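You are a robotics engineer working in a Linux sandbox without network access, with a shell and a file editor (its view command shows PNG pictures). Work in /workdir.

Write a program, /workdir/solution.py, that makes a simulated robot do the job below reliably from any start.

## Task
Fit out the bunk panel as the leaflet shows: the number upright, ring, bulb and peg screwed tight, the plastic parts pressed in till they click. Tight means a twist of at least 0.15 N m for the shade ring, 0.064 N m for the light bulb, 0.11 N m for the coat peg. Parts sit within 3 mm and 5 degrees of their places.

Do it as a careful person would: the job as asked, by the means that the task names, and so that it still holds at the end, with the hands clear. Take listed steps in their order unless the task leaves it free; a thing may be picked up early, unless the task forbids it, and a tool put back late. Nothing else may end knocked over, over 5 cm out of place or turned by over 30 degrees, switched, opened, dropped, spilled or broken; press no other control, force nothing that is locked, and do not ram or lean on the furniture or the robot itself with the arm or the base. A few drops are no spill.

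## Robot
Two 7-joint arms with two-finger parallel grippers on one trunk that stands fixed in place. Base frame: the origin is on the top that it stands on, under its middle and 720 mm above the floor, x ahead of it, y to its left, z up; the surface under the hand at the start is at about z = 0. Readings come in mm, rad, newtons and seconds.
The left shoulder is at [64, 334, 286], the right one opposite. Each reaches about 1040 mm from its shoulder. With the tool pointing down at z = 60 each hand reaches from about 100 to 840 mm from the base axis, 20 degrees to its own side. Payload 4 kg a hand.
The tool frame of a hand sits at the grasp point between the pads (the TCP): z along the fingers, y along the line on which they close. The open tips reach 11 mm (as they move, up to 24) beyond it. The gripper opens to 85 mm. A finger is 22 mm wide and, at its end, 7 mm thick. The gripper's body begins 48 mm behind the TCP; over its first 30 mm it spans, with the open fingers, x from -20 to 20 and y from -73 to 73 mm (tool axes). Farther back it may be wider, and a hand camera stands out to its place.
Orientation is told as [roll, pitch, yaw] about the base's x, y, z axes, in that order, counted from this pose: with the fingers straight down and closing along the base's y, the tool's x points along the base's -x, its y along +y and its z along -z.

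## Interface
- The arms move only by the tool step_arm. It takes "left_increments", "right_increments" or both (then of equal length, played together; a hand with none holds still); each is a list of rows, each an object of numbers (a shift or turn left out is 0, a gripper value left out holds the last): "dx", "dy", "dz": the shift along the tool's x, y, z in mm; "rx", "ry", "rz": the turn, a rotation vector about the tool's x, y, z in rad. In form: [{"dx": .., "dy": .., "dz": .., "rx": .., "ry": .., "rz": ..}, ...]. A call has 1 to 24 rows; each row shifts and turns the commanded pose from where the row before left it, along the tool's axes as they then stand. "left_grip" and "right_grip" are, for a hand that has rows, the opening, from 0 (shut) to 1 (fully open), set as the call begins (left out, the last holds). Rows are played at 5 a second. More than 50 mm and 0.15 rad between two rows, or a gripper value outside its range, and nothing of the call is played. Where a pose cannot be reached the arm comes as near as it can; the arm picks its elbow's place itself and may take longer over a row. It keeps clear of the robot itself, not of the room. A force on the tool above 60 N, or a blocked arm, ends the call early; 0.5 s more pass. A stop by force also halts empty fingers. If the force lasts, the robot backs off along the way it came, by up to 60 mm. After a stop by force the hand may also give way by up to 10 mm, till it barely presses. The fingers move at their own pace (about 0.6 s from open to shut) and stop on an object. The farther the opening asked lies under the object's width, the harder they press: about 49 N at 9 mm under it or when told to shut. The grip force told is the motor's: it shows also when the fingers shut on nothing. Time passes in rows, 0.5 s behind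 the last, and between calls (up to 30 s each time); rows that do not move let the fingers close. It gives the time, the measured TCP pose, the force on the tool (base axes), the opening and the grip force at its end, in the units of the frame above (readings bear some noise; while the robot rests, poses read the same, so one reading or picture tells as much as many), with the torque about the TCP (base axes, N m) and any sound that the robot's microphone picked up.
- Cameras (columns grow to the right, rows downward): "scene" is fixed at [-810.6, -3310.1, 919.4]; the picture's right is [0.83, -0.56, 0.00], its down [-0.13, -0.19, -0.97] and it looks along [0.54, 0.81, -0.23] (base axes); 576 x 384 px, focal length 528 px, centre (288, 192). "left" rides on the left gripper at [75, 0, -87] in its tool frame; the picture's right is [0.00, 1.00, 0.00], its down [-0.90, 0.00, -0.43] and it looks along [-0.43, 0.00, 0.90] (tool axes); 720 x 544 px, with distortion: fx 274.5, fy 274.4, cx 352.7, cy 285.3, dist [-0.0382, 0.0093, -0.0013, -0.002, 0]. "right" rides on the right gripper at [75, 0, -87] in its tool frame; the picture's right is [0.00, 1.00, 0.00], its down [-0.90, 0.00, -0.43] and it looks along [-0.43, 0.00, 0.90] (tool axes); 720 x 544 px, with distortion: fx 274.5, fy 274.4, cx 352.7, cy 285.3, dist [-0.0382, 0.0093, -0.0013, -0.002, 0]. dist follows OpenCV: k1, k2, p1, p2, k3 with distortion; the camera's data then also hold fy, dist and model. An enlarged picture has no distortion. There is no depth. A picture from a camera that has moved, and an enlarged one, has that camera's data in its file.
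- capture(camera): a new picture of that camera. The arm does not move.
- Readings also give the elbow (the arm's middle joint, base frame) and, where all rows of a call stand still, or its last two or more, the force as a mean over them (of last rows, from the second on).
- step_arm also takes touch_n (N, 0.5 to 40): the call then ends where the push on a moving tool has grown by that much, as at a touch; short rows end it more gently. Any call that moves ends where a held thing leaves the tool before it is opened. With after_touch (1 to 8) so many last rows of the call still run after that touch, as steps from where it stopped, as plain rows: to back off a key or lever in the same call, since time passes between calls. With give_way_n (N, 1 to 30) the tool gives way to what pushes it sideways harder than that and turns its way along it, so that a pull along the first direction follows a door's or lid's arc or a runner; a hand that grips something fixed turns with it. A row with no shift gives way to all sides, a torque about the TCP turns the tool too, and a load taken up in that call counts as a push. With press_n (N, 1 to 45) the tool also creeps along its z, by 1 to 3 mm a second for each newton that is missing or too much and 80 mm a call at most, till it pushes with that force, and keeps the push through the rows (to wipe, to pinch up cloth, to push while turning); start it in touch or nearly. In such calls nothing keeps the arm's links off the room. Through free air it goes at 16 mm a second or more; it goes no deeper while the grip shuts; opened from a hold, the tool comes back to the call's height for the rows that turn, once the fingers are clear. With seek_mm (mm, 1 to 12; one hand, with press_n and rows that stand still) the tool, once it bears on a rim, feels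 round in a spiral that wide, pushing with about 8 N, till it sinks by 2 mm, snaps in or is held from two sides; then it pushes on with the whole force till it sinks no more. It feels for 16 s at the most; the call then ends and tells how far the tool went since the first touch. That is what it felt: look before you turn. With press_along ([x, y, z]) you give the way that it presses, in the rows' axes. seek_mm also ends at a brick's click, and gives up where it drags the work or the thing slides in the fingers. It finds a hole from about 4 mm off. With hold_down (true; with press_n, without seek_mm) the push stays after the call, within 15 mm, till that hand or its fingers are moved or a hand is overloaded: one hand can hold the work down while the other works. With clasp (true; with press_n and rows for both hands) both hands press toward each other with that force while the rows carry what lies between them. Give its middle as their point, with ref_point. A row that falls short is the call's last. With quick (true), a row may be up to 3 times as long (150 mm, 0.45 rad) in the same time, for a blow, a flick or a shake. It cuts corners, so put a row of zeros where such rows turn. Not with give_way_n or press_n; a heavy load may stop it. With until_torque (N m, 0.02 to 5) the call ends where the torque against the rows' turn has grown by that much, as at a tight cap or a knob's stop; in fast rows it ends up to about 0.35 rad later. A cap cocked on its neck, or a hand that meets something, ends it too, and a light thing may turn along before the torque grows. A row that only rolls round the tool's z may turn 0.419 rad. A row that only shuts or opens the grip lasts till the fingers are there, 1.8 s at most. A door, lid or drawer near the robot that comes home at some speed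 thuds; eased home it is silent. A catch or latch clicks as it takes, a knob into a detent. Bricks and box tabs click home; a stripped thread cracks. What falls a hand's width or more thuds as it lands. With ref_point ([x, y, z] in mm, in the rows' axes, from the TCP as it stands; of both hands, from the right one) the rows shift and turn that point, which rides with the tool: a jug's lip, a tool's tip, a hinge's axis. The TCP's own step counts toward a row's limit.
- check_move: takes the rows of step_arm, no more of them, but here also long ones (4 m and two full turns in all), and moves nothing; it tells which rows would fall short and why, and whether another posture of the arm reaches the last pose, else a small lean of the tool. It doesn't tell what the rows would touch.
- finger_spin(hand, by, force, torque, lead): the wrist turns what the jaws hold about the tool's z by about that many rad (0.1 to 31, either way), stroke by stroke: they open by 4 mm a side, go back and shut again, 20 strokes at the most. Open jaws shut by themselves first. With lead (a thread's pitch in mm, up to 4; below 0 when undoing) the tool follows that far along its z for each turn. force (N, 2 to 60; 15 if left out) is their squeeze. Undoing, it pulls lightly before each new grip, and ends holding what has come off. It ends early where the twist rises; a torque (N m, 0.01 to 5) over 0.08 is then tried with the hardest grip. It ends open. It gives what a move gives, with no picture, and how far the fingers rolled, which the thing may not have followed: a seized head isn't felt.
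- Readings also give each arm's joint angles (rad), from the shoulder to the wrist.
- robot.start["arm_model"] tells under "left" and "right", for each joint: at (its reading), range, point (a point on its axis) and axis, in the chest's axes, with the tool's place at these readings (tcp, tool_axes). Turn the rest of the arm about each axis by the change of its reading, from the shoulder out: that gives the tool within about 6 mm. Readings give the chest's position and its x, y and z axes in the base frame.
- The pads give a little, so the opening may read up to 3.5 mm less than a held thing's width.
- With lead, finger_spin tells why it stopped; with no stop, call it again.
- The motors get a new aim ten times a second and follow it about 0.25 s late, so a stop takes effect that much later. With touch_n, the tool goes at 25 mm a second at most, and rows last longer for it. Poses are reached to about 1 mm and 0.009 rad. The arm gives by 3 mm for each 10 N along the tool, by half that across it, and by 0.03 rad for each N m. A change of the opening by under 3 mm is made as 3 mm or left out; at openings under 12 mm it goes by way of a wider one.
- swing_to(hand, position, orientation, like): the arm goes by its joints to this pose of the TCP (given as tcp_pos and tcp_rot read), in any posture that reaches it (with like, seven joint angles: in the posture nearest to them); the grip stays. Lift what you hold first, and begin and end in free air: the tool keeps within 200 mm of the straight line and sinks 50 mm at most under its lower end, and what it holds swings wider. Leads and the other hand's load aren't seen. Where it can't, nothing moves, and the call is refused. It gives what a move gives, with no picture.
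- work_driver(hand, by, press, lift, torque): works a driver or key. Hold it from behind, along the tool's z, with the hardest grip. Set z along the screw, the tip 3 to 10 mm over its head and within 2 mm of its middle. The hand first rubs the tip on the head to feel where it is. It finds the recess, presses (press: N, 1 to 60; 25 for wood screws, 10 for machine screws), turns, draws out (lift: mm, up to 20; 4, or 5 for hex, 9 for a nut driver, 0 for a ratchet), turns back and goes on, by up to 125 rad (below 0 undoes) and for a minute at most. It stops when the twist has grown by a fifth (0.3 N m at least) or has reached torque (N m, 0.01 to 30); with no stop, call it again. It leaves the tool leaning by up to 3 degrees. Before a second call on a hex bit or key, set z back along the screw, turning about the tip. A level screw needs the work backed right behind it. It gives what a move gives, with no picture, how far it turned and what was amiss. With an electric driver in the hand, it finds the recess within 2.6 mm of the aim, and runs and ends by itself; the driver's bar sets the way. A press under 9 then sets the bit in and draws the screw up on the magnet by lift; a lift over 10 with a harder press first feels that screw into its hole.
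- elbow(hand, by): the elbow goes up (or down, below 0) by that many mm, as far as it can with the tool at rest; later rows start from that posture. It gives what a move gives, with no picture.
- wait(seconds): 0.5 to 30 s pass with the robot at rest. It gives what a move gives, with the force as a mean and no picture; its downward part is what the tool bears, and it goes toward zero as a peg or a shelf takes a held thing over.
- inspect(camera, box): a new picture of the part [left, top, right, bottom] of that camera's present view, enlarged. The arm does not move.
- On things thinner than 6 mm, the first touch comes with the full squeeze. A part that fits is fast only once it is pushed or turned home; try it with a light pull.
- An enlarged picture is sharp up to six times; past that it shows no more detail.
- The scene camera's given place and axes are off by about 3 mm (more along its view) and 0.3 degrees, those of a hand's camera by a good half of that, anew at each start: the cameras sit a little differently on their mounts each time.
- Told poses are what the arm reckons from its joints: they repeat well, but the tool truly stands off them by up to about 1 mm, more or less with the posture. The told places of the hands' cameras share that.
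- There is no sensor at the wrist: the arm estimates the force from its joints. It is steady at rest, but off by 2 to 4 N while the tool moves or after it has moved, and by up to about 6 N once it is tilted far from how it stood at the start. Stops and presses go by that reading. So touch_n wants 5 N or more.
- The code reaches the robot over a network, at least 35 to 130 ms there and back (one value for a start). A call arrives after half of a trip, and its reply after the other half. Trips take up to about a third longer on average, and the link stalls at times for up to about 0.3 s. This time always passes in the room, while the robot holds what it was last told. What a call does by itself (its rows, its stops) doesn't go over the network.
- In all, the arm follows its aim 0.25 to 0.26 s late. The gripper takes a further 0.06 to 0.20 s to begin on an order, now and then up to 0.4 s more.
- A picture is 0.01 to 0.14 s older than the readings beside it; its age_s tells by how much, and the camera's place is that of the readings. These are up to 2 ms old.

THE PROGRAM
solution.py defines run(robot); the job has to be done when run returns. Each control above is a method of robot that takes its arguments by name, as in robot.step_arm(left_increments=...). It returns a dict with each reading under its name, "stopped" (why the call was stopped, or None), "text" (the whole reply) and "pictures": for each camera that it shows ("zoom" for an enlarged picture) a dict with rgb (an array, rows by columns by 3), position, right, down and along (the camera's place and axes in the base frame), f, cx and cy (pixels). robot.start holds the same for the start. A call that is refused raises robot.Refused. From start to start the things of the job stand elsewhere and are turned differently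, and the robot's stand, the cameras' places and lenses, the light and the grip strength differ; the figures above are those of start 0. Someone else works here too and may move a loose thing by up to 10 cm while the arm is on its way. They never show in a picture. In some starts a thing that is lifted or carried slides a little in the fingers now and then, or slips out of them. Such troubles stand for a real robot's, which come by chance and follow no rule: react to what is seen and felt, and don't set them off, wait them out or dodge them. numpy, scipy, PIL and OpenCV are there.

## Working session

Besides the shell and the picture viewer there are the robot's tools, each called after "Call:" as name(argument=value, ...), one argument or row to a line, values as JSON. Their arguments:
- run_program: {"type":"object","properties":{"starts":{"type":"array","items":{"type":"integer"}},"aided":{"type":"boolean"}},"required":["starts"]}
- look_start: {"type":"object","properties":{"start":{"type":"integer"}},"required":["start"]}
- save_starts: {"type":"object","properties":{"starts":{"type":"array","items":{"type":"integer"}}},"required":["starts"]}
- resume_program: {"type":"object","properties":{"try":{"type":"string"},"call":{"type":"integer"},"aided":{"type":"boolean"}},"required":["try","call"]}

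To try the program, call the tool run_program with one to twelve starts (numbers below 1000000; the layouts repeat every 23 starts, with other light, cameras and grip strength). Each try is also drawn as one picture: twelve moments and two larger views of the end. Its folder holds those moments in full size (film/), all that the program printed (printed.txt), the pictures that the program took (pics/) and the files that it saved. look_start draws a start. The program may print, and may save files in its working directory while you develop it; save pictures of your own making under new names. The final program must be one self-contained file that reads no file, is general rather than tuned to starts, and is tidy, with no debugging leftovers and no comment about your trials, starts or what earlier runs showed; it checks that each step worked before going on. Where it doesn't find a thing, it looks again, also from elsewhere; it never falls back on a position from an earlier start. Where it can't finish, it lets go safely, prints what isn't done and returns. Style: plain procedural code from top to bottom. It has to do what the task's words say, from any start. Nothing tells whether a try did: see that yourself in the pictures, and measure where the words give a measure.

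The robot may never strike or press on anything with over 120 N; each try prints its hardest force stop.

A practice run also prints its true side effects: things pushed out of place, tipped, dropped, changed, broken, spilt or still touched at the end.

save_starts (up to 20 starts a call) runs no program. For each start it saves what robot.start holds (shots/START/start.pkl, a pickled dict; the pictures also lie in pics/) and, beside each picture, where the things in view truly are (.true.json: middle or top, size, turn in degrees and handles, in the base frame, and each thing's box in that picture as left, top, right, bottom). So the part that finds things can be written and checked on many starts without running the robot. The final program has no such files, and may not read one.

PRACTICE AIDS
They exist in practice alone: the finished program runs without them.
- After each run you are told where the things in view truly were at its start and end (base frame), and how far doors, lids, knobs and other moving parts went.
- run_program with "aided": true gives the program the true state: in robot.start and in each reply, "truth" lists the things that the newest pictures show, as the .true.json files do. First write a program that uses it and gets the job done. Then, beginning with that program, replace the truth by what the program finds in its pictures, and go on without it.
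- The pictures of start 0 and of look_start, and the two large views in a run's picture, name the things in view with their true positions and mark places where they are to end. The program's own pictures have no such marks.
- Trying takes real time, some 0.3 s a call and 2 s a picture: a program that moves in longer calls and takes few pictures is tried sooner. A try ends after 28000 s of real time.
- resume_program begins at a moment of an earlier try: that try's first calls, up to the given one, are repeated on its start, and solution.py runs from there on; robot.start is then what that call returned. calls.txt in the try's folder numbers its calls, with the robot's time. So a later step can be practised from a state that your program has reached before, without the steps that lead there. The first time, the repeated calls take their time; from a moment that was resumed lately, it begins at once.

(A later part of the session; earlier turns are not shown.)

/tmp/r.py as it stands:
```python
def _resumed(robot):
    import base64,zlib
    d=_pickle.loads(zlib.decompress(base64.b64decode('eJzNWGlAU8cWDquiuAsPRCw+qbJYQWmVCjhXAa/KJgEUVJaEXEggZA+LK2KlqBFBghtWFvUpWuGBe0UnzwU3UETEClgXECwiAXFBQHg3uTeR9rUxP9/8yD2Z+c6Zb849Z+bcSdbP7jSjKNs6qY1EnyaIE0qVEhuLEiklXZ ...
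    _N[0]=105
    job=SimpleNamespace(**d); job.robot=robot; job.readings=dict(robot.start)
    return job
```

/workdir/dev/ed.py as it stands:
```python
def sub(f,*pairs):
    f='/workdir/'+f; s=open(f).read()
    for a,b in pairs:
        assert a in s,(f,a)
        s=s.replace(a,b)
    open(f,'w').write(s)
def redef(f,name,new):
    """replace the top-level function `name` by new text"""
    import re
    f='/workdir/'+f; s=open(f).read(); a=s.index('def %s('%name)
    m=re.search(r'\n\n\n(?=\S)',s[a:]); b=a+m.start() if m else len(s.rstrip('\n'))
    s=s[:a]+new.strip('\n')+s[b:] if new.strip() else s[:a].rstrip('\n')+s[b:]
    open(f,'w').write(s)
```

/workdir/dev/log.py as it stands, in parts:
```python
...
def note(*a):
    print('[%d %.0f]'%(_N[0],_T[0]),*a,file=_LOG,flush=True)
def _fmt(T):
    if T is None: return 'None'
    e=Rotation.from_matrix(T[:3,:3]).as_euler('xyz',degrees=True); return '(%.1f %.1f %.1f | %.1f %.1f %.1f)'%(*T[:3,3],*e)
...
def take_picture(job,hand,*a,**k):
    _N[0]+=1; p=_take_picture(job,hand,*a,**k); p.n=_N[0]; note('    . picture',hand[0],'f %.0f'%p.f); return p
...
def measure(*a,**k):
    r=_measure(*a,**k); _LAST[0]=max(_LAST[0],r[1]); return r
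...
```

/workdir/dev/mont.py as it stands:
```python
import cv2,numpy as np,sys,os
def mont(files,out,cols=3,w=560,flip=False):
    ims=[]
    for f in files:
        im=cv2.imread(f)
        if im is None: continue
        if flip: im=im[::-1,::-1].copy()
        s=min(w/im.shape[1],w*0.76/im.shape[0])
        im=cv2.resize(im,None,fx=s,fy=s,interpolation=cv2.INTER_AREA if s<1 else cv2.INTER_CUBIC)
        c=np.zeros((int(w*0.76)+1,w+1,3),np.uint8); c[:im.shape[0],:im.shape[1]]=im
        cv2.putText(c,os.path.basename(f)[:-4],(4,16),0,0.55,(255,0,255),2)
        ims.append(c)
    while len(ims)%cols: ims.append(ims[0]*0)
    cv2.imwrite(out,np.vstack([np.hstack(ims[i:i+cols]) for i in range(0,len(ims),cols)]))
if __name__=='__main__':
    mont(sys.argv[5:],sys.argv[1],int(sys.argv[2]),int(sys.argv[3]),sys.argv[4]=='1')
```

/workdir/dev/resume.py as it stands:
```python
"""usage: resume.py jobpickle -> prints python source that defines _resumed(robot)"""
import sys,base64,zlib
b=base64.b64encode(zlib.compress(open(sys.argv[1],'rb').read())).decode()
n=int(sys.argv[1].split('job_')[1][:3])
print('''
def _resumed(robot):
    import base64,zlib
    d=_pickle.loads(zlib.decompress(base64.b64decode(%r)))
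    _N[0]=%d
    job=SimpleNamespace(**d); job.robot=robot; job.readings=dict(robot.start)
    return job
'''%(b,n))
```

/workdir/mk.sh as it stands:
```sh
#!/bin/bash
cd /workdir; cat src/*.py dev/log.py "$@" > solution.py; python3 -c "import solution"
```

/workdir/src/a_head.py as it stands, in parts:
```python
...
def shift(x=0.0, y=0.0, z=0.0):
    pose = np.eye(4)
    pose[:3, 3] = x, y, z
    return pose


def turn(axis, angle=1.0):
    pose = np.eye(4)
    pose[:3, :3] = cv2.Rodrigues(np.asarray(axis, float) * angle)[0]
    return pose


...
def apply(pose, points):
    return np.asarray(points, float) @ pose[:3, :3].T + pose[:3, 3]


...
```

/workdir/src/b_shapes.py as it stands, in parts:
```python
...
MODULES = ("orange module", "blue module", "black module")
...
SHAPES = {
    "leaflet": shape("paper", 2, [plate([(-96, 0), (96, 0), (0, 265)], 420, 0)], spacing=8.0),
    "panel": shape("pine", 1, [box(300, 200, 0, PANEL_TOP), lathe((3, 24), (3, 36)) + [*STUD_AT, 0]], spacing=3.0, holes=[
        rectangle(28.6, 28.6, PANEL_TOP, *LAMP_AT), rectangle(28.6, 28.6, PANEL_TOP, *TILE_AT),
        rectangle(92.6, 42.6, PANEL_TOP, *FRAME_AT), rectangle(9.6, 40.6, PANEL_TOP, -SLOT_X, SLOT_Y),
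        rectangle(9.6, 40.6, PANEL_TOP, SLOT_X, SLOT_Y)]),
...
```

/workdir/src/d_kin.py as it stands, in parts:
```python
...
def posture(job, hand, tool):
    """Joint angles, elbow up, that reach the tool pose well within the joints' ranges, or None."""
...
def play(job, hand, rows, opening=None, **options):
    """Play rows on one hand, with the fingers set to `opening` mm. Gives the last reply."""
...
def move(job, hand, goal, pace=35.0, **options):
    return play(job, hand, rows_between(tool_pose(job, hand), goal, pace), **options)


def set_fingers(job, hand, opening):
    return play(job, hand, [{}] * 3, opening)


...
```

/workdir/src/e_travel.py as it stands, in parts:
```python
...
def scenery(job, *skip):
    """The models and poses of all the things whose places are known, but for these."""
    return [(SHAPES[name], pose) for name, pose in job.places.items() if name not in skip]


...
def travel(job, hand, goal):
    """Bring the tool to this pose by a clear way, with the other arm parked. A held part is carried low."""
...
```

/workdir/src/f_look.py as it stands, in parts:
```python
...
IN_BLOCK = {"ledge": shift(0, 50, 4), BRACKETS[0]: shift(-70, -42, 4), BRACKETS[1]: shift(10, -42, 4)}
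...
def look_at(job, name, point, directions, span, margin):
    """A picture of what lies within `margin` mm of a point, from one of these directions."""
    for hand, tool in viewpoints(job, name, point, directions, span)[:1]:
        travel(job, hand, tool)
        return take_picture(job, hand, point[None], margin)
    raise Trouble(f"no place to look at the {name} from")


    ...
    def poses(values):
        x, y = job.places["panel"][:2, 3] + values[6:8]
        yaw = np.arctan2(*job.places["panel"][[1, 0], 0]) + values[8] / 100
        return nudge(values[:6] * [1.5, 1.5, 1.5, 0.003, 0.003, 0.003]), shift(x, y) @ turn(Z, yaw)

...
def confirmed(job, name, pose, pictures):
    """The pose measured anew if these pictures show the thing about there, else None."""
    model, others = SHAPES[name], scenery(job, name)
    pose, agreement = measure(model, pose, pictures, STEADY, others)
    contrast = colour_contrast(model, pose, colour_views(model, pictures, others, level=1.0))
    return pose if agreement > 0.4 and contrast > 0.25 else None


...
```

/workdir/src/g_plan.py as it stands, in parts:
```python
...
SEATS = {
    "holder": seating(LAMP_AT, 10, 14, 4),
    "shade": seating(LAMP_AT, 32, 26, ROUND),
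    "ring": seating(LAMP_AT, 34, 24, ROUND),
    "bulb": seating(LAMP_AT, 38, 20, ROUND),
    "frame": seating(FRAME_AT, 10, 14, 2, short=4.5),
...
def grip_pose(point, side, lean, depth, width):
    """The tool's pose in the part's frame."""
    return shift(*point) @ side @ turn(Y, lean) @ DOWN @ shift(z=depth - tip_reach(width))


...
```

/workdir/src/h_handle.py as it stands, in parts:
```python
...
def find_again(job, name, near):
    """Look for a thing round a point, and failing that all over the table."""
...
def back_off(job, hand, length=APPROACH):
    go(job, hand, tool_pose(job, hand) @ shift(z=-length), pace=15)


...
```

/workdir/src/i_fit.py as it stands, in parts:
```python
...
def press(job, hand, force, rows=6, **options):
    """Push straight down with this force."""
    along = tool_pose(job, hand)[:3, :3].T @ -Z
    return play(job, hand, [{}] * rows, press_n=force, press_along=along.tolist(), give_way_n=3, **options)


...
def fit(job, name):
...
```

View /workdir/v/a.png

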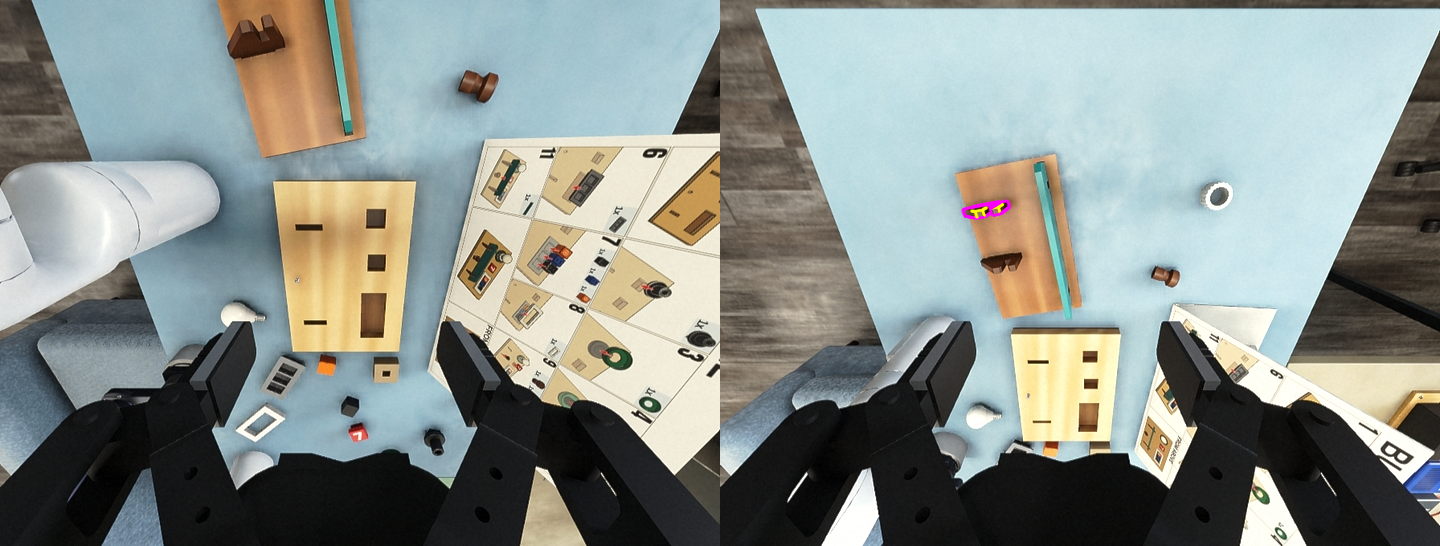

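```bash
cd /workdir && python3 - <<'EOF'
exec(open('/workdir/dev/ed.py').read())
sub('src/f_look.py',('return pose if agreement > 0.4 and contrast > 0.25 else None','return pose if agreement + min(contrast, 0.3) > 0.65 else None'))
EOF
cat > dev/e10.py <<'EOF'
def _run(robot):
    job=_resumed(robot); job.clicks=0
    job.places['left bracket']=job.places['block']@IN_BLOCK['left bracket']
    job.places.pop('peg')
    find_again(job,'peg',np.array([462.,461,0]))
    for name in SEATS:
        if name not in job.fitted: fit(job,name)
EOF
python3 dev/resume.py runs/013_start3/job_170_orange_module.pkl > /tmp/r.py; ./mk.sh /tmp/r.py dev/e10.py
```

```text
(no output)
```

Call:
resume_program(
  try="013_start3",
  call=170,
)

```text
start 3: the program ran to its end; ended at 1245 s after 341 calls; force stops 0; side effects: none; picture: runs/015_start3/film.png
truly, at the start (base frame, mm): bunk panel middle [295.0, 200.0, 18.0], turned -90.0 degrees; lamp shade middle [406.0, -305.0, 7.0], turned -67.0 degrees; shelf bracket middle [194.0, 495.0, 40.0], turned -80.0 degrees; phone ledge middle [281.0, 521.0, 38.0], turned -80.0 degrees; lamp holder middle [501.0, -215.0, 24.0], turned 163.0 degrees; shade ring middle [517.0, 590.0, 11.0], turned -102.0 degrees; module frame middle [164.0, -27.0, 9.0], turned 59.0 degrees; touch switch module middle [256.0, 7.0, 12.0], turned 55.0 degrees; wide port module middle [561.0, -89.0, 12.0], turned -28.0 degrees; slim port module middle [303.0, -112.0, 12.0], turned -34.0 degrees; cover plate middle [97.0, -172.0, 6.0], turned 46.0 degrees; bed number tile middle [323.0, -195.0, 12.0], turned 21.0 degrees; coat peg middle [462.0, 461.0, 14.0], turned 164.0 degrees; bulb stand middle [375.0, -7.0, 11.0], turned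 -90.0 degrees; leaflet middle [571.0, 187.0, 133.0], turned -94.0 degrees; slotted block middle [232.0, 512.0, 9.0], turned -80.0 degrees
truly, at the end (base frame, mm): bunk panel middle [294.0, 198.0, 18.0], turned -91.0 degrees; lamp shade middle [342.0, 295.0, 39.0], turned -8.0 degrees; shelf bracket middle [259.0, 250.0, 29.0], turned -3.0 degrees; shelf bracket middle [240.0, 84.0, 29.0], turned -79.0 degrees; phone ledge middle [257.0, 202.0, 67.0], turned 88.0 degrees; lamp holder middle [342.0, 295.0, 34.0], turned 178.0 degrees; shade ring middle [342.0, 295.0, 45.0], turned -132.0 degrees; light bulb middle [342.0, 295.0, 76.0], turned -76.0 degrees; module frame middle [341.0, 125.0, 19.0], turned 89.0 degrees; touch switch module middle [341.0, 154.0, 29.0], turned 89.0 degrees; wide port module middle [341.0, 125.0, 29.0], turned -91.0 degrees; slim port module middle [340.0, 96.0, 29.0], turned -91.0 degrees; cover plate middle [12.0, -216.0, 6.0], turned 47.0 degrees; bed number tile middle [345.0, 223.0, 30.0], turned -91.0 degrees; coat peg middle [208.0, 152.0, 38.0], turned -170.0 degrees; bulb stand middle [374.0, -6.0, 11.0], turned -90.0 degrees
the fingers missed the cover
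no way to take the cover
```

```bash
cd /workdir; python3 dev/lg.py 015_start3 -v | cut -c1-200
```

```text
173  find_again peg(443.4 468.3 10.7 | 0 81.9 -16.4)
173 569s ===== orange module
179  seen_again orange module True a0.93 (256.9 8.6 -2 | 0.2 0 -102.5) -> (259.3 22.1 12.4 | 103.3 90 -0.3)
182  seen_again orange module True a0.93 (259.3 22.1 12.4 | 103.3 90 -0.3) -> (258.9 21.4 11.9 | 170.9 89.9 67.4)
182  look_from_aside orange module True (258.9 21.4 11.9 | 170.9 89.9 67.4)
182  plan_staging orange module left cost 4.8 open 50 lean 30/60 base None from (258.9 21.4 11.9 | 170.9 89.9 67.4) to (220 -60 0 | 0 0 -120)
190  seen_again orange module True a0.94 (258.9 21.4 11.9 | 170.9 89.9 67.4) -> (260 20.5 12.7 | 59.7 89.9 -43.8)
190  approach orange module left cost 4.8 open 50 lean 30/60 base None from (260 20.5 12.7 | 59.7 89.9 -43.8) to (220 -60 0 | 0 0 -120)
192   l 13 {touch_n: 9} -> [254.3,-3.5,28.2] F [-0.8,-0.6,-0.1] gap 50 0.2 
194  low_way 21 poses z 64 64 48 50 51 52 52 51 49 45 37
197  held orange module a0.90 (0.8 0.3 0.3 | 0.2 0.1 0.2)
199   l 6 {touch_n: 6} F [-0.6,0,2.3] gap 32 52.1 part(261.5 -72.8 1.2 | 0 0.1 -29.4) @6 touch 
208  seen_again orange module True a0.92 (220 -60 0 | 0 0 -120) -> (219.5 -59.7 0.2 | 0 0 -120.1)
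208  approach orange module right cost 3.8 open 50 lean 0/0 base panel from (219.5 -59.7 0.2 | 0 0 -120.1) to (343.4 156 12.3 | 0.1 -0.1 -90.8)
210   r 13 {touch_n: 9} -> [219.4,-60.5,43.4] F [-2.2,-0.1,0.8] gap 50 0 
212  low_way 13 poses z 78 78 78 57 57 82 90 90 90 90 90 90 79
215  held orange module a0.93 (0.2 -0.4 0.5 | 0 0.6 0)
215  base panel a0.98 change (0 -1.4 -0.1 | 0 0 -0.1)
217   r 9 {touch_n: 8} F [-1.5,0.4,0.1] gap 32 51.7 part(41.9 47.9 13.4 | 0 0.4 0) @9 touch 
218   r 7 {press_n: 18} F [-2.4,-0.5,15.8] gap 32 52 part(41.8 47.9 13.3 | 0.1 0.6 0.2) 
219   r 7 {press_n: 32} F [-3.1,-1.1,30.8] gap 32 51.7 part(41.7 48 13.2 | 0.2 0.6 0.3) 
220   r 7 {press_n: 45} F [-1.7,-1,43.7] gap 32 51.6 part(41.9 48.1 12.8 | 0.5 0.1 0.1) 
221   r 7 {press_n: 3} F [0.3,3,3.9] gap 32 52.1 part(44.8 46.9 12.9 | 0.4 -0.2 -1) 
227   r 10 {touch_n: 8} -> [342.6,156.4,67.9] F [-0.9,0.5,1.3] gap 0 34.1 @10 touch 
228   r 7 {press_n: 18} -> [343,157.7,67.8] F [-1.2,-2.5,17.7] gap 0 42.1 
229   r 7 {press_n: 32} -> [342.9,157.6,67.7] F [-2,-3.5,32] gap 0 41.4 
230   r 7 {press_n: 45} -> [343,157.8,67.7] F [-2.2,-2.8,44.8] gap 0 41.5 
231   r 7 {press_n: 3} -> [339.6,151.2,68.3] F [0.2,0.3,3.7] gap 0 34.4 
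233 688s ===== blue module
236  seen_again blue module True a0.92 (546.8 -84 11.7 | 105.1 90 88.3) -> (546.7 -84.6 11.7 | 18.9 89.9 1.1)
236  look_from_aside blue module True (546.7 -84.6 11.7 | 18.9 89.9 1.1)
236  plan_staging blue module right cost 5.1 open 50 lean 30/60 base None from (546.7 -84.6 11.7 | 18.9 89.9 1.1) to (460 -120 0 | 0 0 90)
241  seen_again blue module True a0.93 (546.7 -84.6 11.7 | 18.9 89.9 1.1) -> (546.3 -83.9 11.6 | 14.9 89.9 -2.9)
241  approach blue module right cost 5.1 open 50 lean 30/60 base None from (546.3 -83.9 11.6 | 14.9 89.9 -2.9) to (460 -120 0 | 0 0 90)
243   r 12 {touch_n: 9} -> [569.2,-91.2,28.1] F [-1.3,0.5,-1] gap 50.4 0.1 
245  low_way 24 poses z 63 126 52 52 52 51 49 44
249  held blue module a0.91 (1.5 -0.2 0.1 | -0.2 0.3 -0.1)
251   r 6 {touch_n: 6} F [-2.1,1.5,4.7] gap 32 51.4 part(316.6 170.5 0 | -0.2 -0.1 -178.6) 
262  seen_again blue module True a0.95 (460 -120 0 | 0 0 90) -> (461.2 -121.3 1.2 | -0.1 0.1 90.6)
262  approach blue module left cost 3.8 open 50 lean 0/0 base panel from (461.2 -121.3 1.2 | -0.1 0.1 90.6) to (341.5 126.9 12.3 | -0.1 0.1 89.1)
264   l 12 {touch_n: 9} -> [461.5,-121.4,43.9] F [-2.8,-0.3,-0.3] gap 50.8 0.1 
266  low_way 15 poses z 79 79 79 57 57 57 65 65 65 81 89 89 98 98 78
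269  held blue module a0.93 (-0.2 0 -0.1 | 0.2 0.3 -0.2)
269  base panel a0.95 change (2 0.1 0.1 | 0 0 -0.2)
271   l 10 {touch_n: 8} F [-1.8,-0.1,-0.2] gap 32 52.3 part(72.3 48.1 22.9 | -0.3 0.2 179.9) @7 touch 
272   l 7 {press_n: 18} F [-4.5,1.7,17.2] gap 32 51.7 part(72.3 48 19.4 | 0 -0.2 179.9) 
273   l 7 {press_n: 32} F [-5.3,2.5,31.3] gap 32 52.1 part(72.2 48.3 14.1 | -0.2 0.1 179.8) {heard: snap,}
274   l 7 {press_n: 3} F [-0.4,-2.1,1.5] gap 32 52.2 part(72.2 48.2 14.1 | -0.2 0.3 179.8) 
276 775s ===== black module
281  seen_again black module True a0.90 (317.3 -118.3 12.1 | -161.7 89.9 -7.1) -> (316.3 -117.8 12 | -177.2 89.9 -23.5)
281  look_from_aside black module True (316.3 -117.8 12 | -177.2 89.9 -23.5)
281  plan_staging black module right cost 4.7 open 50 lean 30/60 base None from (316.3 -117.8 12 | -177.2 89.9 -23.5) to (400 -120 0 | 0 0 120)
284  seen_again black module True a0.88 (316.3 -117.8 12 | -177.2 89.9 -23.5) -> (316.8 -118.9 11.9 | -125.3 90 28.3)
284  approach black module right cost 4.7 open 50 lean 30/60 base None from (316.8 -118.9 11.9 | -125.3 90 28.3) to (400 -120 0 | 0 0 120)
286   r 12 {touch_n: 9} -> [295.1,-108.8,28.1] F [-0.2,0.4,0.6] gap 50.4 0 
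288  low_way 18 poses z 62 62 51 53 53 52 50 46 41
291  held black module a0.93 (1.3 -0.2 0.5 | -0.3 0.2 0)
293   r 6 {touch_n: 6} F [-1.3,-0.1,4.4] gap 32 52.4 part(315.3 111.5 0 | 0.1 -0.2 -148.9) 
300  seen_again black module True a0.92 (400 -120 0 | 0 0 120) -> (400.8 -120.4 -0.1 | -0.1 0 120.3)
300  approach black module right cost 3.7 open 50 lean 0/0 base panel from (400.8 -120.4 -0.1 | -0.1 0 120.3) to (340.7 95.6 12.3 | -0.1 0 88.9)
302   r 12 {touch_n: 9} -> [400.5,-121.7,42] F [-0.4,0.5,-0.5] gap 50.4 0.1 
304  low_way 12 poses z 78 78 78 56 64 64 64 84 89 98 98 78
307  held black module a0.79 (0 -1.4 0.3 | -0.3 0.1 -0.1)
307  base panel a0.98 change (-3.4 -0.7 -0.5 | 0 0 -0.1)
309  held black module a0.91 (-0.8 -0.1 0 | 0.1 0.1 0.2)
309  base panel a0.98 change (-2.6 0.2 -0.1 | 0 0 0)
311   r 9 {touch_n: 8} F [-1,0.4,0.8] gap 32 52.1 part(101.5 48.7 27.2 | -0.1 -0.3 179.9) @6 touch 
312   r 7 {press_n: 18} F [-0.8,-2,17.2] gap 32 52.1 part(101.4 48.9 27 | -0.3 -0.9 180) 
313   r 7 {press_n: 32} F [-2.7,-1.9,31.3] gap 32 51.5 part(101.5 48.8 27.2 | -0.3 -1.6 -179.9) 
314   r 7 {press_n: 45} F [-2,0,44] gap 32 51.7 part(102.1 49.2 26.2 | -1 -1.8 -179.9) 
315   r 7 {press_n: 3} F [0,1.3,4.4] gap 32 51.8 part(107.9 47.3 25.9 | -1.2 -0.8 179.8) 
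321   r 10 {touch_n: 8} -> [339.8,101.7,68.1] F [-1.6,-1.5,8.7] gap 0 34.5 
322   r 7 {press_n: 18} -> [339.8,101.6,68] F [-1.4,-2.1,18.5] gap 0 41.9 
323   r 7 {press_n: 32} -> [339.7,101.7,68] F [-0.8,-1.2,30.5] gap 0 41.8 
324   r 7 {press_n: 45} -> [339.6,101.7,67.9] F [-1.8,-1.9,44.9] gap 0 42 
325   r 7 {press_n: 3} -> [336.6,95.8,68.2] F [-0.3,2.2,3.8] gap 0 34 
326 864s ===== cover
334  seen_again cover True a0.94 (96.6 -171.3 0.1 | -0.2 -0.1 -135) -> (97.3 -172.6 1.1 | -0.2 -0.1 -134.4)
334  approach cover left cost 5.5 open 76 lean 0/0 base panel from (97.3 -172.6 1.1 | -0.2 -0.1 -134.4) to (340.8 130.6 23.6 | -0.1 0 88.8)
336   l 13 {touch_n: 9} -> [97.4,-173.1,23.4] F [-3,-0.2,-0.3] gap 76.8 0 
339  take TROUBLE the fingers missed the cover
341  seen_again cover True a0.69 (97.3 -172.6 1.1 | -0.2 -0.1 -134.4) -> (11.2 -177.3 11.6 | -179.9 0 136.7)
341  plan_staging cover None
341  approach TROUBLE no way to take the cover
341 891s ===== peg
341  plan_staging peg left cost 2.8 open 48 lean 8/8 base None from (443.4 468.3 10.7 | 0 81.9 -16.4) to (411.6 399.9 11.1 | 0 82 120)
346  seen_again peg True a0.80 (443.4 468.3 10.7 | 0 81.9 -16.4) -> (442.7 467.7 10.9 | 0 81.8 -16.3)
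346  approach peg left cost 2.8 open 48 lean 8/8 base None from (442.7 467.7 10.9 | 0 81.8 -16.3) to (411.6 399.9 11.1 | 0 82 120)
348   l 13 {touch_n: 9} -> [471,458.9,30.3] F [-1.9,-0.2,0] gap 48.8 0 
350  low_way 29 poses z 66 44 44 44 44 44 44 44 44 44
355  held peg a0.90 (-0.6 -0.2 0.2 | 0.2 -2.1 -0.3)
357   l 6 {touch_n: 6} F [-2.1,0,-1] gap 29.6 51.5 part(-198.4 113.3 12.1 | -0.2 82.1 -149) @6 touch 
359  plan_staging peg left cost 6.3 open 48 lean 22/60 base None from (411.6 399.9 11.1 | 0 82 120) to (280 -60 0 | 0 0 -120)
363  seen_again peg True a0.69 (411.6 399.9 11.1 | 0 82 120) -> (411.8 398.9 11.5 | 0 81.8 120.2)
363  approach peg left cost 6.3 open 48 lean 22/60 base None from (411.8 398.9 11.5 | 0 81.8 120.2) to (280 -60 0 | 0 0 -120)
365   l 13 {touch_n: 9} -> [392.4,431.4,30.1] F [-1.8,-0.6,-0.6] gap 48 0.1 
367  low_way 23 poses z 65 65 79 79 68 77 121 121 95 86 85 52
371  held peg a0.87 (0.9 -0.1 0.8 | -0.1 2.1 -0.2)
373   l 6 {touch_n: 6} F [-2.7,1.4,4.8] gap 30 51.7 part(263.7 -9.3 1.9 | 0 -0.2 -28.8) 
383  seen_again peg True a0.86 (280 -60 0 | 0 0 -120) -> (279.6 -58.8 -0.3 | 0 0 -119.9)
383  approach peg right cost 2.5 open 48 lean 0/0 base panel from (279.6 -58.8 -0.3 | 0 0 -119.9) to (216.3 205.2 23.5 | 0.1 0 -106.2)
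385   r 12 {touch_n: 9} -> [279.7,-59.3,47.4] F [-1.7,-1.4,-0.1] gap 48.4 0.1 
387  low_way 14 poses z 82 82 82 62 62 62 62 62 62 86 86 101 101 91
390  held peg a0.83 (-0.3 -0.2 -0.2 | 0 0.1 -0.1)
390  base panel a0.97 change (0 -0.5 0 | 0 0 0.1)
392   r 9 {touch_n: 8} F [-2.8,-1.1,0.7] gap 30 50.4 part(0.1 -78.6 36.1 | 0.1 0.3 -15.1) @6 touch 
393   r 6 {press_n: 6} F [-3.2,-2.5,6.1] gap 30 49.9 part(-0.3 -78.5 36.1 | 0.1 0.3 -15.1) 
394   finger_spin r 0 {by: 20,force: 20,torque: 0.17,lead: 1.5} F [-2.1,-1.4,1.3] gap 0 41.8 part(5 -76.8 33.2 | 0.1 -0.5 -24.9) the grip shut on nothing {fingers rolled: 3.316,strokes: 2}
395   finger_spin r 0 {by: 20,force: 20,torque: 0.17,lead: 1.5} F [-2.1,-1.4,1.2] gap 0 41.2 part(5 -76.8 33.2 | 0.1 -0.5 -24.9) the jaws are shut,and hold nothing 
396   finger_spin r 0 {by: 20,force: 20,torque: 0.17,lead: 1.5} F [-2.1,-1.4,1.3] gap 0 42 part(5 -76.8 33.2 | 0.1 -0.5 -24.9) the jaws are shut,and hold nothing 
398 1038s ===== tile
406  seen_again tile True a0.88 (322.9 -194.4 0 | 0 0 20.5) -> (323.5 -194.8 0.7 | 0 -0.1 20.9)
406  approach tile left cost 5.1 open 54 lean 0/0 base panel from (323.5 -194.8 0.7 | 0 -0.1 20.9) to (344.4 230.6 11.7 | 0.1 0 -91.1)
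408   l 13 {touch_n: 9} -> [323.2,-194.4,38.8] F [-1.5,0.1,0.7] gap 54 0.1 
410  low_way 24 poses z 73 52 52 52 80 76 76 76
414  held tile a0.85 (-0.4 -0.3 0 | 0 1.2 -0.1)
414  base panel a0.77 change (0 1.3 0.2 | 0 0 0)
416   l 8 {touch_n: 8} F [-3,0.2,0.5] gap 36 51.7 part(-28.2 48.5 24.1 | -0.2 0.2 -0.5) @5 touch 
417   l 7 {press_n: 18} F [-5.1,1,17.3] gap 36 51.8 part(-27.8 49.2 23.8 | -0.2 0.7 0) 
418   l 7 {press_n: 32} F [-6.4,0.9,32.7] gap 36 51.6 part(-27.2 49.1 23.2 | -0.2 0.7 -0.1) 
419   l 7 {press_n: 45} F [-1.8,-3,32.9] gap 36 51.9 part(-22.5 49.2 14.3 | -0.7 0.2 0.3) 
420   l 7 {press_n: 3} F [1.1,-0.6,3.6] gap 36 52.1 part(-22.9 49 14.8 | -1.3 -0.2 0.2) 
426   l 10 {touch_n: 8} -> [346.3,230.7,71.8] F [-1,-0.9,-0.7] gap 0 38.7 @7 touch 
427   l 7 {press_n: 18} -> [348.7,230,71.1] F [0,0.4,17.9] gap 0 41.5 
428   l 7 {press_n: 32} -> [348.6,229.8,70.9] F [-2.5,0.3,33.4] gap 0 41.8 
429   l 7 {press_n: 45} -> [348.7,229,70.6] F [-3.3,-0.4,44.3] gap 0 41.8 
430   l 7 {press_n: 3} -> [345.3,231.7,71.2] F [1.2,0.6,5.8] gap 0 39 
431 1099s ===== left bracket
435  seen_again left bracket True a0.83 (178.6 574.5 4 | 0 0 -80) -> (179 574.7 4.7 | 0.1 0.1 -80.2)
435  approach left bracket left cost 5.1 open 27 lean 15/15 base panel from (179 574.7 4.7 | 0.1 0.1 -80.2) to (242.9 289.6 8.8 | 0.1 0 -91.1)
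437   l 13 {touch_n: 9} -> [184.5,575.1,73.9] F [-1,-0.6,0.4] gap 26.8 0 
439  low_way 15 poses z 110 113 138 163 163 163 163 138 144 144 144 119 107 107 101
442  held left bracket a0.87 (0.4 0.1 0 | 0.1 0.1 0.2)
442  base panel a0.51 change (0.8 0.1 -0.1 | 0 0 0.1)
444   l 9 {touch_n: 8} F [-2.9,-0.8,0.4] gap 9.2 51.3 part(-85.5 -54 24.8 | -0.1 -0.1 0) @4 touch 
445   l 7 {press_n: 18} F [-5.2,-0.5,16.8] gap 9.2 51.6 part(-85.5 -53.8 24.7 | -0.1 0 0) 
446   l 7 {press_n: 32} F [-6.2,-1.1,32.9] gap 9.2 51.6 part(-85.6 -53.7 24.7 | -0.2 0.1 -0.1) 
447   l 7 {press_n: 45} F [-6.5,-1,44] gap 9.2 51.3 part(-85.6 -54 23.9 | -0.3 0 0) 
448   l 7 {press_n: 3} F [-2.8,-1,4.2] gap 9.2 52.2 part(-85.6 -53.7 24 | 0.1 -0.2 -0.1) 
453   l 10 {touch_n: 8} -> [256.8,288.7,100.3] F [-2.6,-1.3,-0.3] gap 0 41.5 
454   l 7 {press_n: 18} -> [257.7,289,62.9] F [-1.9,-0.6,-1.6] gap 0 42 
455   l 7 {press_n: 32} -> [257.8,295,49.8] F [-2.9,3.9,31.5] gap 0 41.5 
456   l 7 {press_n: 45} -> [257.6,295.1,49.7] F [-2.3,1.5,43.9] gap 0 41.9 
457   l 7 {press_n: 3} -> [257.8,295.3,50.2] F [-0.4,1.4,3] gap 0 41.2 
458 1146s ===== right bracket
460  seen_again right bracket True a0.85 (192.4 496.4 3.9 | 0 0.1 -80.1) -> (193 496 4.5 | 0.1 0.1 -80)
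460  approach right bracket left cost 4.7 open 27 lean 15/15 base panel from (193 496 4.5 | 0.1 0.1 -80) to (239.7 118.8 8.7 | 0.1 0 -91.1)
462   l 13 {touch_n: 9} -> [199.1,496.5,73.8] F [-0.4,-0.9,-1.1] gap 26.8 0.1 
464  low_way 19 poses z 110 110 102 114 164 169 148 108 107 101
467  held right bracket a0.87 (0.2 0.1 -0.2 | 0 0.1 0.1)
467  base panel a0.41 change (1 -0.5 0.1 | 0 0 0)
469   l 10 {touch_n: 8} F [-2.5,0.4,0.2] gap 8.8 52 part(84.8 -54.4 25 | 0 0 0.2) @5 touch 
470   l 7 {press_n: 18} F [-2.1,-0.4,17] gap 9.2 52 part(85.5 -54.3 25.1 | 0 0 0.2) 
471   l 7 {press_n: 32} F [-4.5,0.1,31] gap 9.2 51.4 part(85.9 -54.1 24.9 | 0 0.1 0) 
472   l 7 {press_n: 45} F [-4.1,0.5,42.8] gap 9.2 51.5 part(86.1 -52.9 22.4 | 0.6 0.2 0.1) 
473   l 7 {press_n: 3} F [-1.5,-0.3,3.5] gap 8.8 51.8 part(85.4 -53.2 22.6 | 0.9 -0.4 0.2) 
478   l 10 {touch_n: 8} -> [252.3,117.8,100.9] F [-1.9,-0.4,-0.7] gap 0 41.8 
479   l 7 {press_n: 18} -> [252.1,118.2,59.1] F [-3.7,-0.3,-0.1] gap 0 41.2 
480   l 7 {press_n: 32} -> [253,124.6,50.2] F [-6.1,2.3,31.3] gap 0 42.1 
481   l 7 {press_n: 45} -> [252.7,124.7,50.1] F [-3.8,1.7,44.7] gap 0 41.5 
482   l 7 {press_n: 3} -> [251.3,125.6,50.1] F [-1.7,-0.8,4.6] gap 0 41.4 
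483 1191s ===== ledge
487  seen_again ledge True a0.86 (281.7 523.1 4.6 | 0.2 0 -80.1) -> (281.6 522.6 3.4 | 0.2 -0.1 -80.1)
487  approach ledge left cost 5.1 open 27 lean 15/15 base panel from (281.6 522.6 3.4 | 0.2 -0.1 -80.1) to (258.7 202.4 23.8 | -0.1 0 89)
489   l 12 {touch_n: 9} -> [281.4,526.1,75.7] F [-1.5,-0.8,1.1] gap 26.8 0 
491  low_way 17 poses z 111 111 115 138 188 190 165 169 160
495  held ledge a0.91 (-0.7 -0.3 0.3 | 1.1 0.5 0)
495  base panel a0.85 change (1.1 0.6 0.6 | 0 0 -0.1)
497   l 23 {touch_n: 8} F [-2.3,-0.6,0.8] gap 8.8 51.6 part(0.5 -35.8 31.8 | 0 0.2 179.8) @22 touch 
498   l 7 {press_n: 18} F [-3.7,0.1,19.9] gap 8.8 52 part(0.7 -35.7 31.7 | 0.2 0.2 179.9) 
499   l 7 {press_n: 32} F [-3.6,0.2,28] gap 8.8 51.6 part(0.8 -35.5 31.7 | -0.1 0.2 179.8) 
500   l 7 {press_n: 45} F [-4.3,2.2,42.6] gap 8.8 52.5 part(1.4 -35.5 29.7 | -0.3 0.4 179.8) 
501   l 7 {press_n: 3} F [-2,-0.4,3.3] gap 8.8 51.3 part(1 -36.2 30.6 | -0.3 0.8 179.4) 
506   l 10 {touch_n: 8} -> [259.5,195.6,127.3] F [-2,-1.3,-0.3] gap 0 41.5 @7 touch 
507   l 7 {press_n: 18} -> [260.7,195.4,127] F [-2.8,1,18.2] gap 0 41.8 
508   l 7 {press_n: 32} -> [260.6,195.5,126.8] F [-1.8,-0.2,29.2] gap 0 42.2 
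509   l 7 {press_n: 45} -> [260.3,195.4,126.7] F [-2.5,1.2,45.5] gap 0 42.1 
510   l 7 {press_n: 3} -> [259.7,196.4,127.1] F [-1.2,-3.3,3.5] gap 0 41.7 
```

```bash
cd /workdir/runs/015_start3 && ls o*.jpg | tr '\n' ' '; cd /workdir; python3 dev/lg.py 015_start3 335 340 -vv | cut -c1-200; python3 dev/mont.py v/a.png 3 520 0 runs/015_start3/o{215,269,309,390,414,495}*.jpg
```

```text
o179_seen_orange_module.jpg o182_seen_orange_module.jpg o190_seen_orange_module.jpg o197_held_orange_module.jpg o208_seen_orange_module.jpg o215_held_orange_module.jpg o236_seen_blue_module.jpg o241_seen_blue_module.jpg o249_held_blue_module.jpg o262_seen_blue_module.jpg o269_held_blue_module.jpg o281_seen_black_module.jpg o284_seen_black_module.jpg o291_held_black_module.jpg o300_seen_black_module.jpg o307_held_black_module.jpg o309_held_black_module.jpg o334_seen_cover.jpg o341_seen_cover.jpg o346_seen_peg.jpg o355_held_peg.jpg o363_seen_peg.jpg o371_held_peg.jpg o383_seen_peg.jpg o390_held_peg.jpg o406_seen_tile.jpg o414_held_tile.jpg o435_seen_left_bracket.jpg o442_held_left_bracket.jpg o460_seen_right_bracket.jpg o467_held_right_bracket.jpg o487_seen_ledge.jpg o495_held_ledge.jpg 335   l 1 {left_grip: 0.894} -> [98,-172.9,85.2] F [-1.4,-1,-0.9] M [0.24,-0.2,0.17] gap 76.8 0 
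336   l 13 {touch_n: 9} -> [97.4,-173.1,23.4] F [-3,-0.2,-0.3] M [0.02,-0.5,0.21] gap 76.8 0 
337   l 3 {left_grip: 0.541} -> [97.4,-173.2,23.6] F [-2.9,-0.3,-0.3] M [0.03,-0.48,0.2] gap 45.6 0 
338   l 3 {left_grip: 0.894} -> [97.4,-173.2,23.6] F [-2.9,-0.1,-0.3] M [0,-0.48,0.19] gap 76.8 0.2 
339   l 5 -> [97.9,-172.3,89.6] F [-1.5,0,0.7] M [0.04,-0.34,-0.2] gap 76.8 0 
339  take TROUBLE the fingers missed the cover
```

View /workdir/v/a.png

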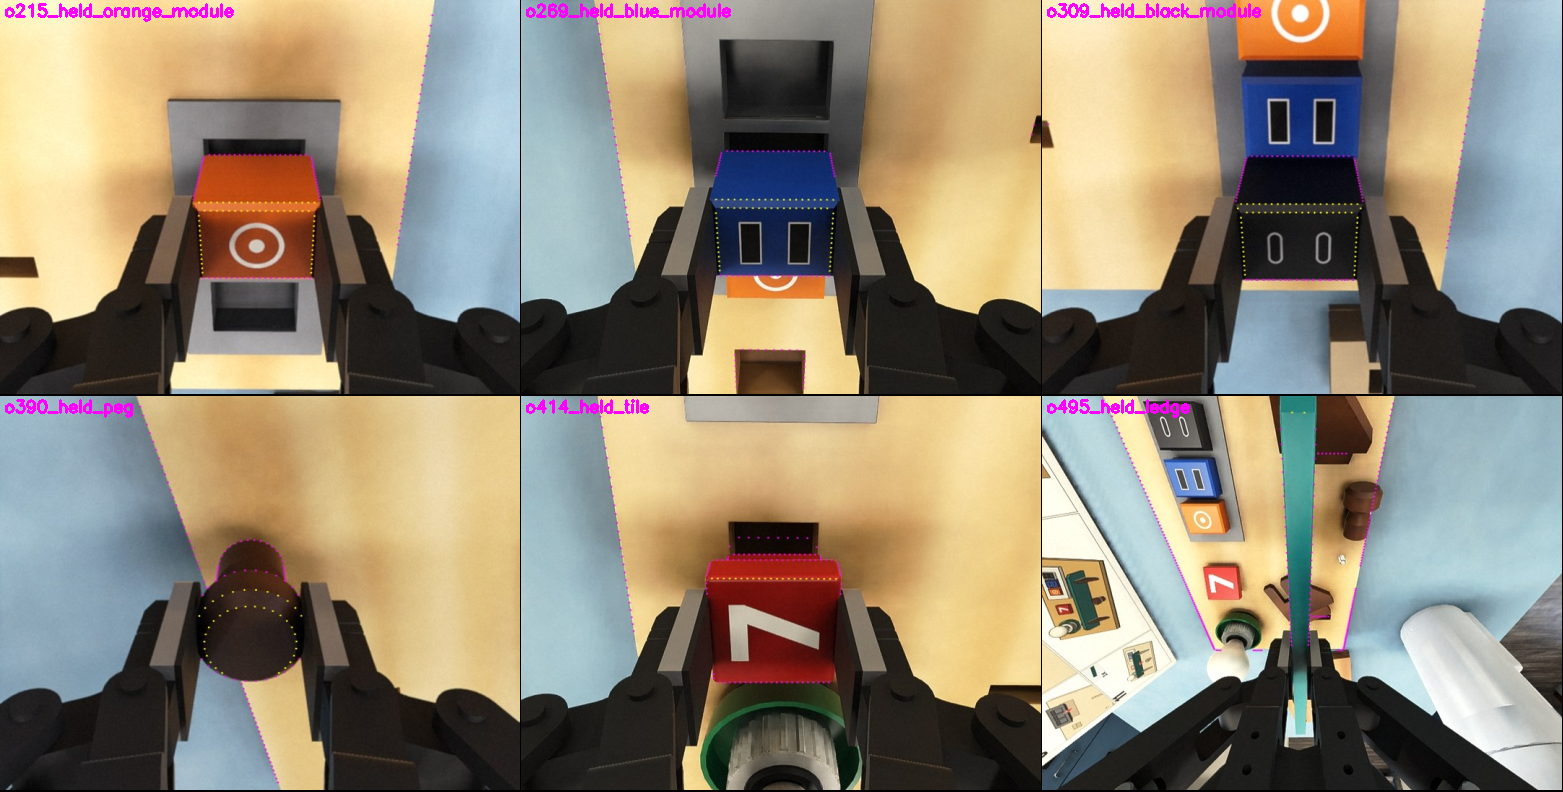

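```bash
cd /workdir && ls v/ runs/003_start0/pics runs/004_start0/pics | grep -v json | tr '\n' ' '; cat dev/rect.py; grep -n "TEXT" runs/015_start3/log.txt | cut -c1-400 | head -8
```

```text
runs/003_start0/pics: 000_left.png 000_right.png 000_scene.png 005_left.png 006_zoom.png 007_zoom.png 008_zoom.png 009_zoom.png 010_zoom.png  runs/004_start0/pics: 000_left.png 000_right.png 000_scene.png 003_zoom.png 007_zoom.png 010_zoom.png 013_zoom.png 016_zoom.png 019_zoom.png 023_zoom.png 026_zoom.png 029_zoom.png 032_zoom.png 035_zoom.png 038_zoom.png 042_zoom.png 045_zoom.png 048_zoom.png 050_zoom.png 053_zoom.png 056_zoom.png 059_zoom.png 063_zoom.png  v/: a.png b.png m0.png m1.png p_bulb.png p_cover.png p_frame.png p_holder.png p_module.png p_peg.png p_ring.png p_shade.png p_stand.png p_tile.png sc.png import cv2,numpy as np,json,sys
sys.path.insert(0,'/workdir/dev')
from base import project
def load(f):
    p=json.load(open(f+'.json')); p={k:(np.array(v) if isinstance(v,list) else v) for k,v in p.items()}
    p['rgb']=cv2.imread(f+'.png')[:,:,::-1].copy(); return p
def rect(pic,O,U,V,ur,vr,s,grid=10):
    O,U,V=map(np.array,(O,U,V))
    u=np.arange(ur[0],ur[1],1/s);v=np.arange(vr[1],vr[0],-1/s)
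    uu,vv=np.meshgrid(u,v)
    P=O+uu.reshape(-1,1)*U+vv.reshape(-1,1)*V
    m=project(pic,P).reshape(*uu.shape,2).astype(np.float32)
    im=cv2.remap(pic['rgb'][:,:,::-1].copy(),m[...,0]-.5,m[...,1]-.5,cv2.INTER_CUBIC)
    if grid:
        o=im.copy()
        for g in np.arange(np.ceil(ur[0]/grid)*grid,ur[1],grid):
            x=int(round((g-ur[0])*s)); cv2.line(o,(x,0),(x,im.shape[0]),(255,0,255),1); cv2.putText(im,'%d'%g,(x-8,10),0,0.35,(0,0,255),1);cv2.putText(o,'%d'%g,(x-8,10),0,0.35,(0,0,255),1)
        for g in np.arange(np.ceil(vr[0]/grid)*grid,vr[1],grid):
            y=int(round((vr[1]-g)*s)); cv2.line(o,(0,y),(im.shape[1],y),(255,0,255),1); cv2.putText(im,'%d'%g,(0,y+3),0,0.35,(0,0,255),1);cv2.putText(o,'%d'%g,(0,y+3),0,0.35,(0,0,255),1)
        im=cv2.addWeighted(im,.65,o,.35,0)
    return im
def ax(d):
    a=np.radians(d); return np.array([np.cos(a),np.sin(a),0]),np.array([-np.sin(a),np.cos(a),0])
def back(pic,uv,z):
    uv=np.atleast_2d(np.array(uv,float))
    d=((uv[:,0]-pic['cx'])/pic['f'])[:,None]*pic['right']+((uv[:,1]-pic['cy'])/pic['f'])[:,None]*pic['down']+pic['along']
    return pic['position']+d*((z-pic['position'][2])/d[:,2])[:,None]
291:[394 1030]       TEXT stops so far: 2 | fingers rolled: 3.316 | strokes: 2 | stopped: the grip shut on nothing
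293:[395 1032]       TEXT stops so far: 2 | fingers rolled: 0.0 | strokes: 0 | stopped: the jaws are shut, and hold nothing
295:[396 1034]       TEXT stops so far: 2 | fingers rolled: 0.0 | strokes: 0 | stopped: the jaws are shut, and hold nothing
```

```bash
cd /workdir && python3 dev/mont.py v/a.png 2 720 0 runs/003_start0/pics/00{6,7,8,9}_zoom.png
```

```text
(no output)
```

View /workdir/v/a.png

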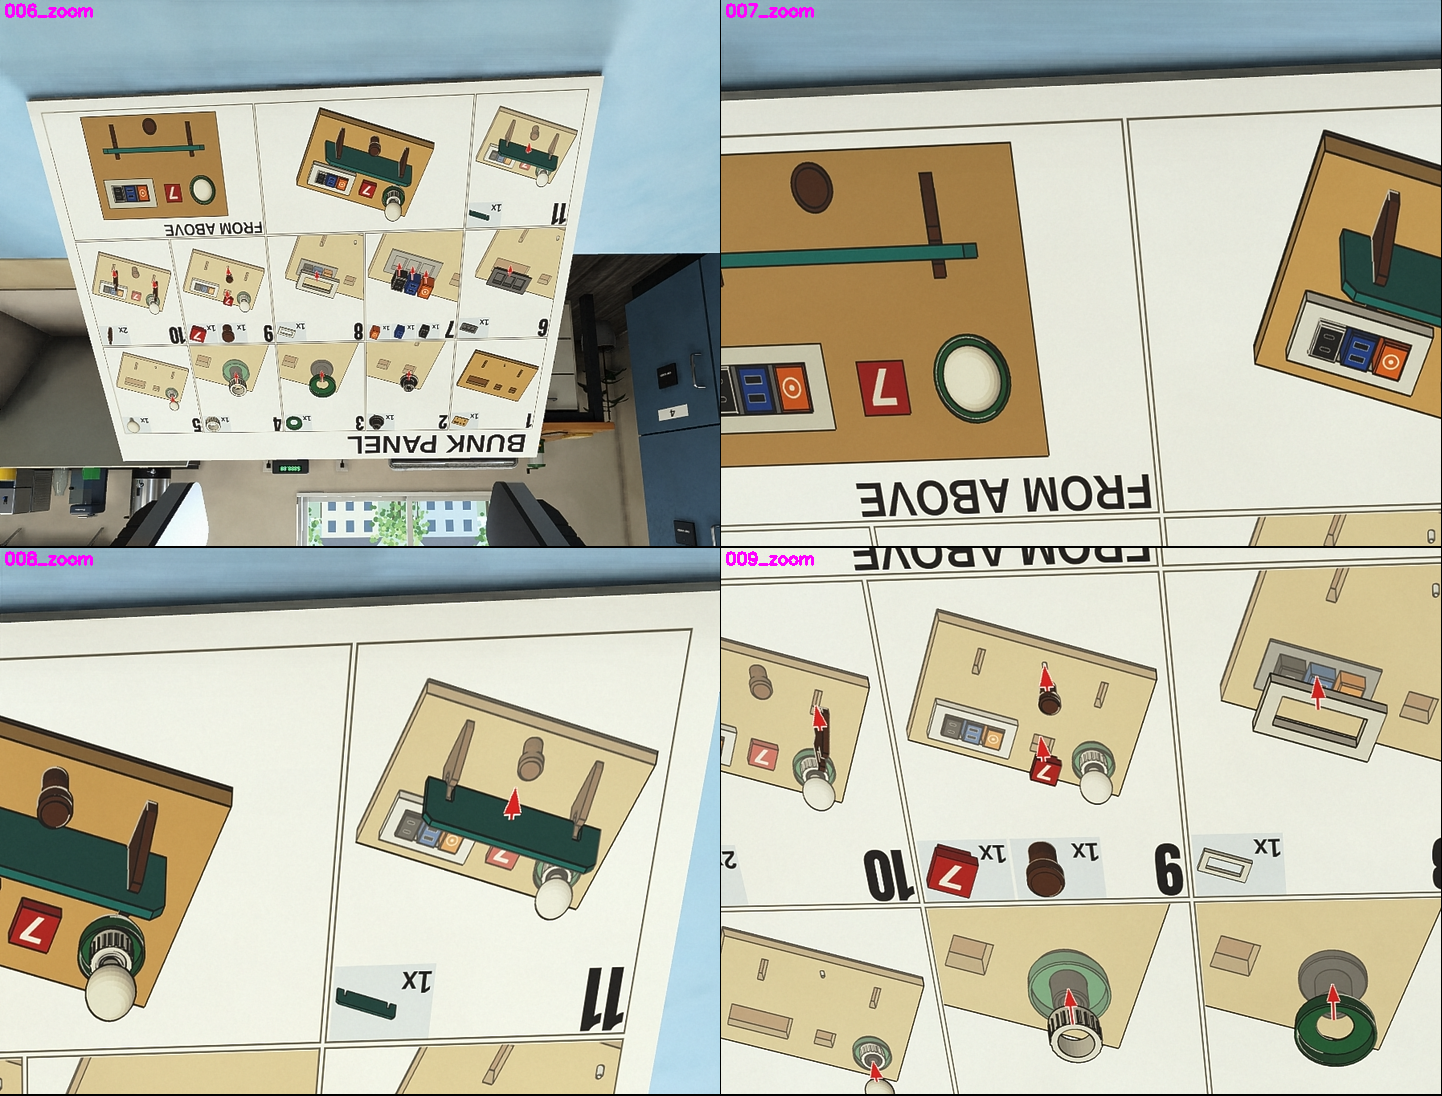

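```bash
cd /workdir && cat > dev/e11.py <<'EOF'
def _run(robot):
    job=_resumed(robot)
    hand='right'
    P=job.places['panel']
    p=look_at(job,'frame',apply(P,[72,48,30]),[Z],170,70)
    job.places['panel']=P=measure(SHAPES['panel'],P,[take_picture(job,p.hand)],np.array([5,5,1,.002,.002,.02]),scenery(job,'panel'),reach=8)[0]
    note('panel',_fmt(P))
    for name in MODULES: job.places[name]=P@SEATS[name].poses[0]@shift(z=2)
    job.places['frame']=P@SEATS['frame'].poses[0]
    for name in MODULES:
        tool=job.places[name]@grip_pose((0,0,15),turn(Z,np.pi),0,-4,32)
        if posture(job,hand,tool) is None: tool=tool@turn(Z,np.pi)
        travel(job,hand,shift(z=60)@tool); set_fingers(job,hand,46)
        move(job,hand,tool,pace=6,touch_n=9); set_fingers(job,hand,20)
        note(name,'gripped'); play(job,hand,[{}]*3,20)
        play(job,hand,[{'dz':-2}]*3+[{}]*3,20)
        take_picture(job,hand,apply(P,[[72,48,30]]),70)
        play(job,hand,[{'dz':2}]*3+[{}]*3,20)
        press(job,hand,15); press(job,hand,30); press(job,hand,45); play(job,hand,[{'dz':1}]*4+[{}]*3,20)
        for f in (30,18,9,3): press(job,hand,f,4)
        set_fingers(job,hand,46); back_off(job,hand)
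EOF
python3 dev/resume.py runs/015_start3/job_326_cover.pkl > /tmp/r.py; ./mk.sh /tmp/r.py dev/e11.py; sed -n '168,176p;324,328p' runs/015_start3/calls.txt; python3 dev/mont.py v/a.png 2 720 0 runs/013_start3/o152*.jpg runs/013_start3/o160*.jpg v/p_frame.png runs/015_start3/o334*
```

```text
168 561.5 s step_arm
169 562.8 s step_arm
170 564.2 s step_arm
171 568.5 s swing_to
172 569.3 s step_arm
173 569.4 s inspect
174 572.0 s swing_to
175 572.8 s step_arm
176 575.8 s swing_to
324 860.5 s step_arm
325 862.5 s step_arm
326 863.9 s step_arm
327 865.4 s step_arm
328 868.5 s swing_to
```

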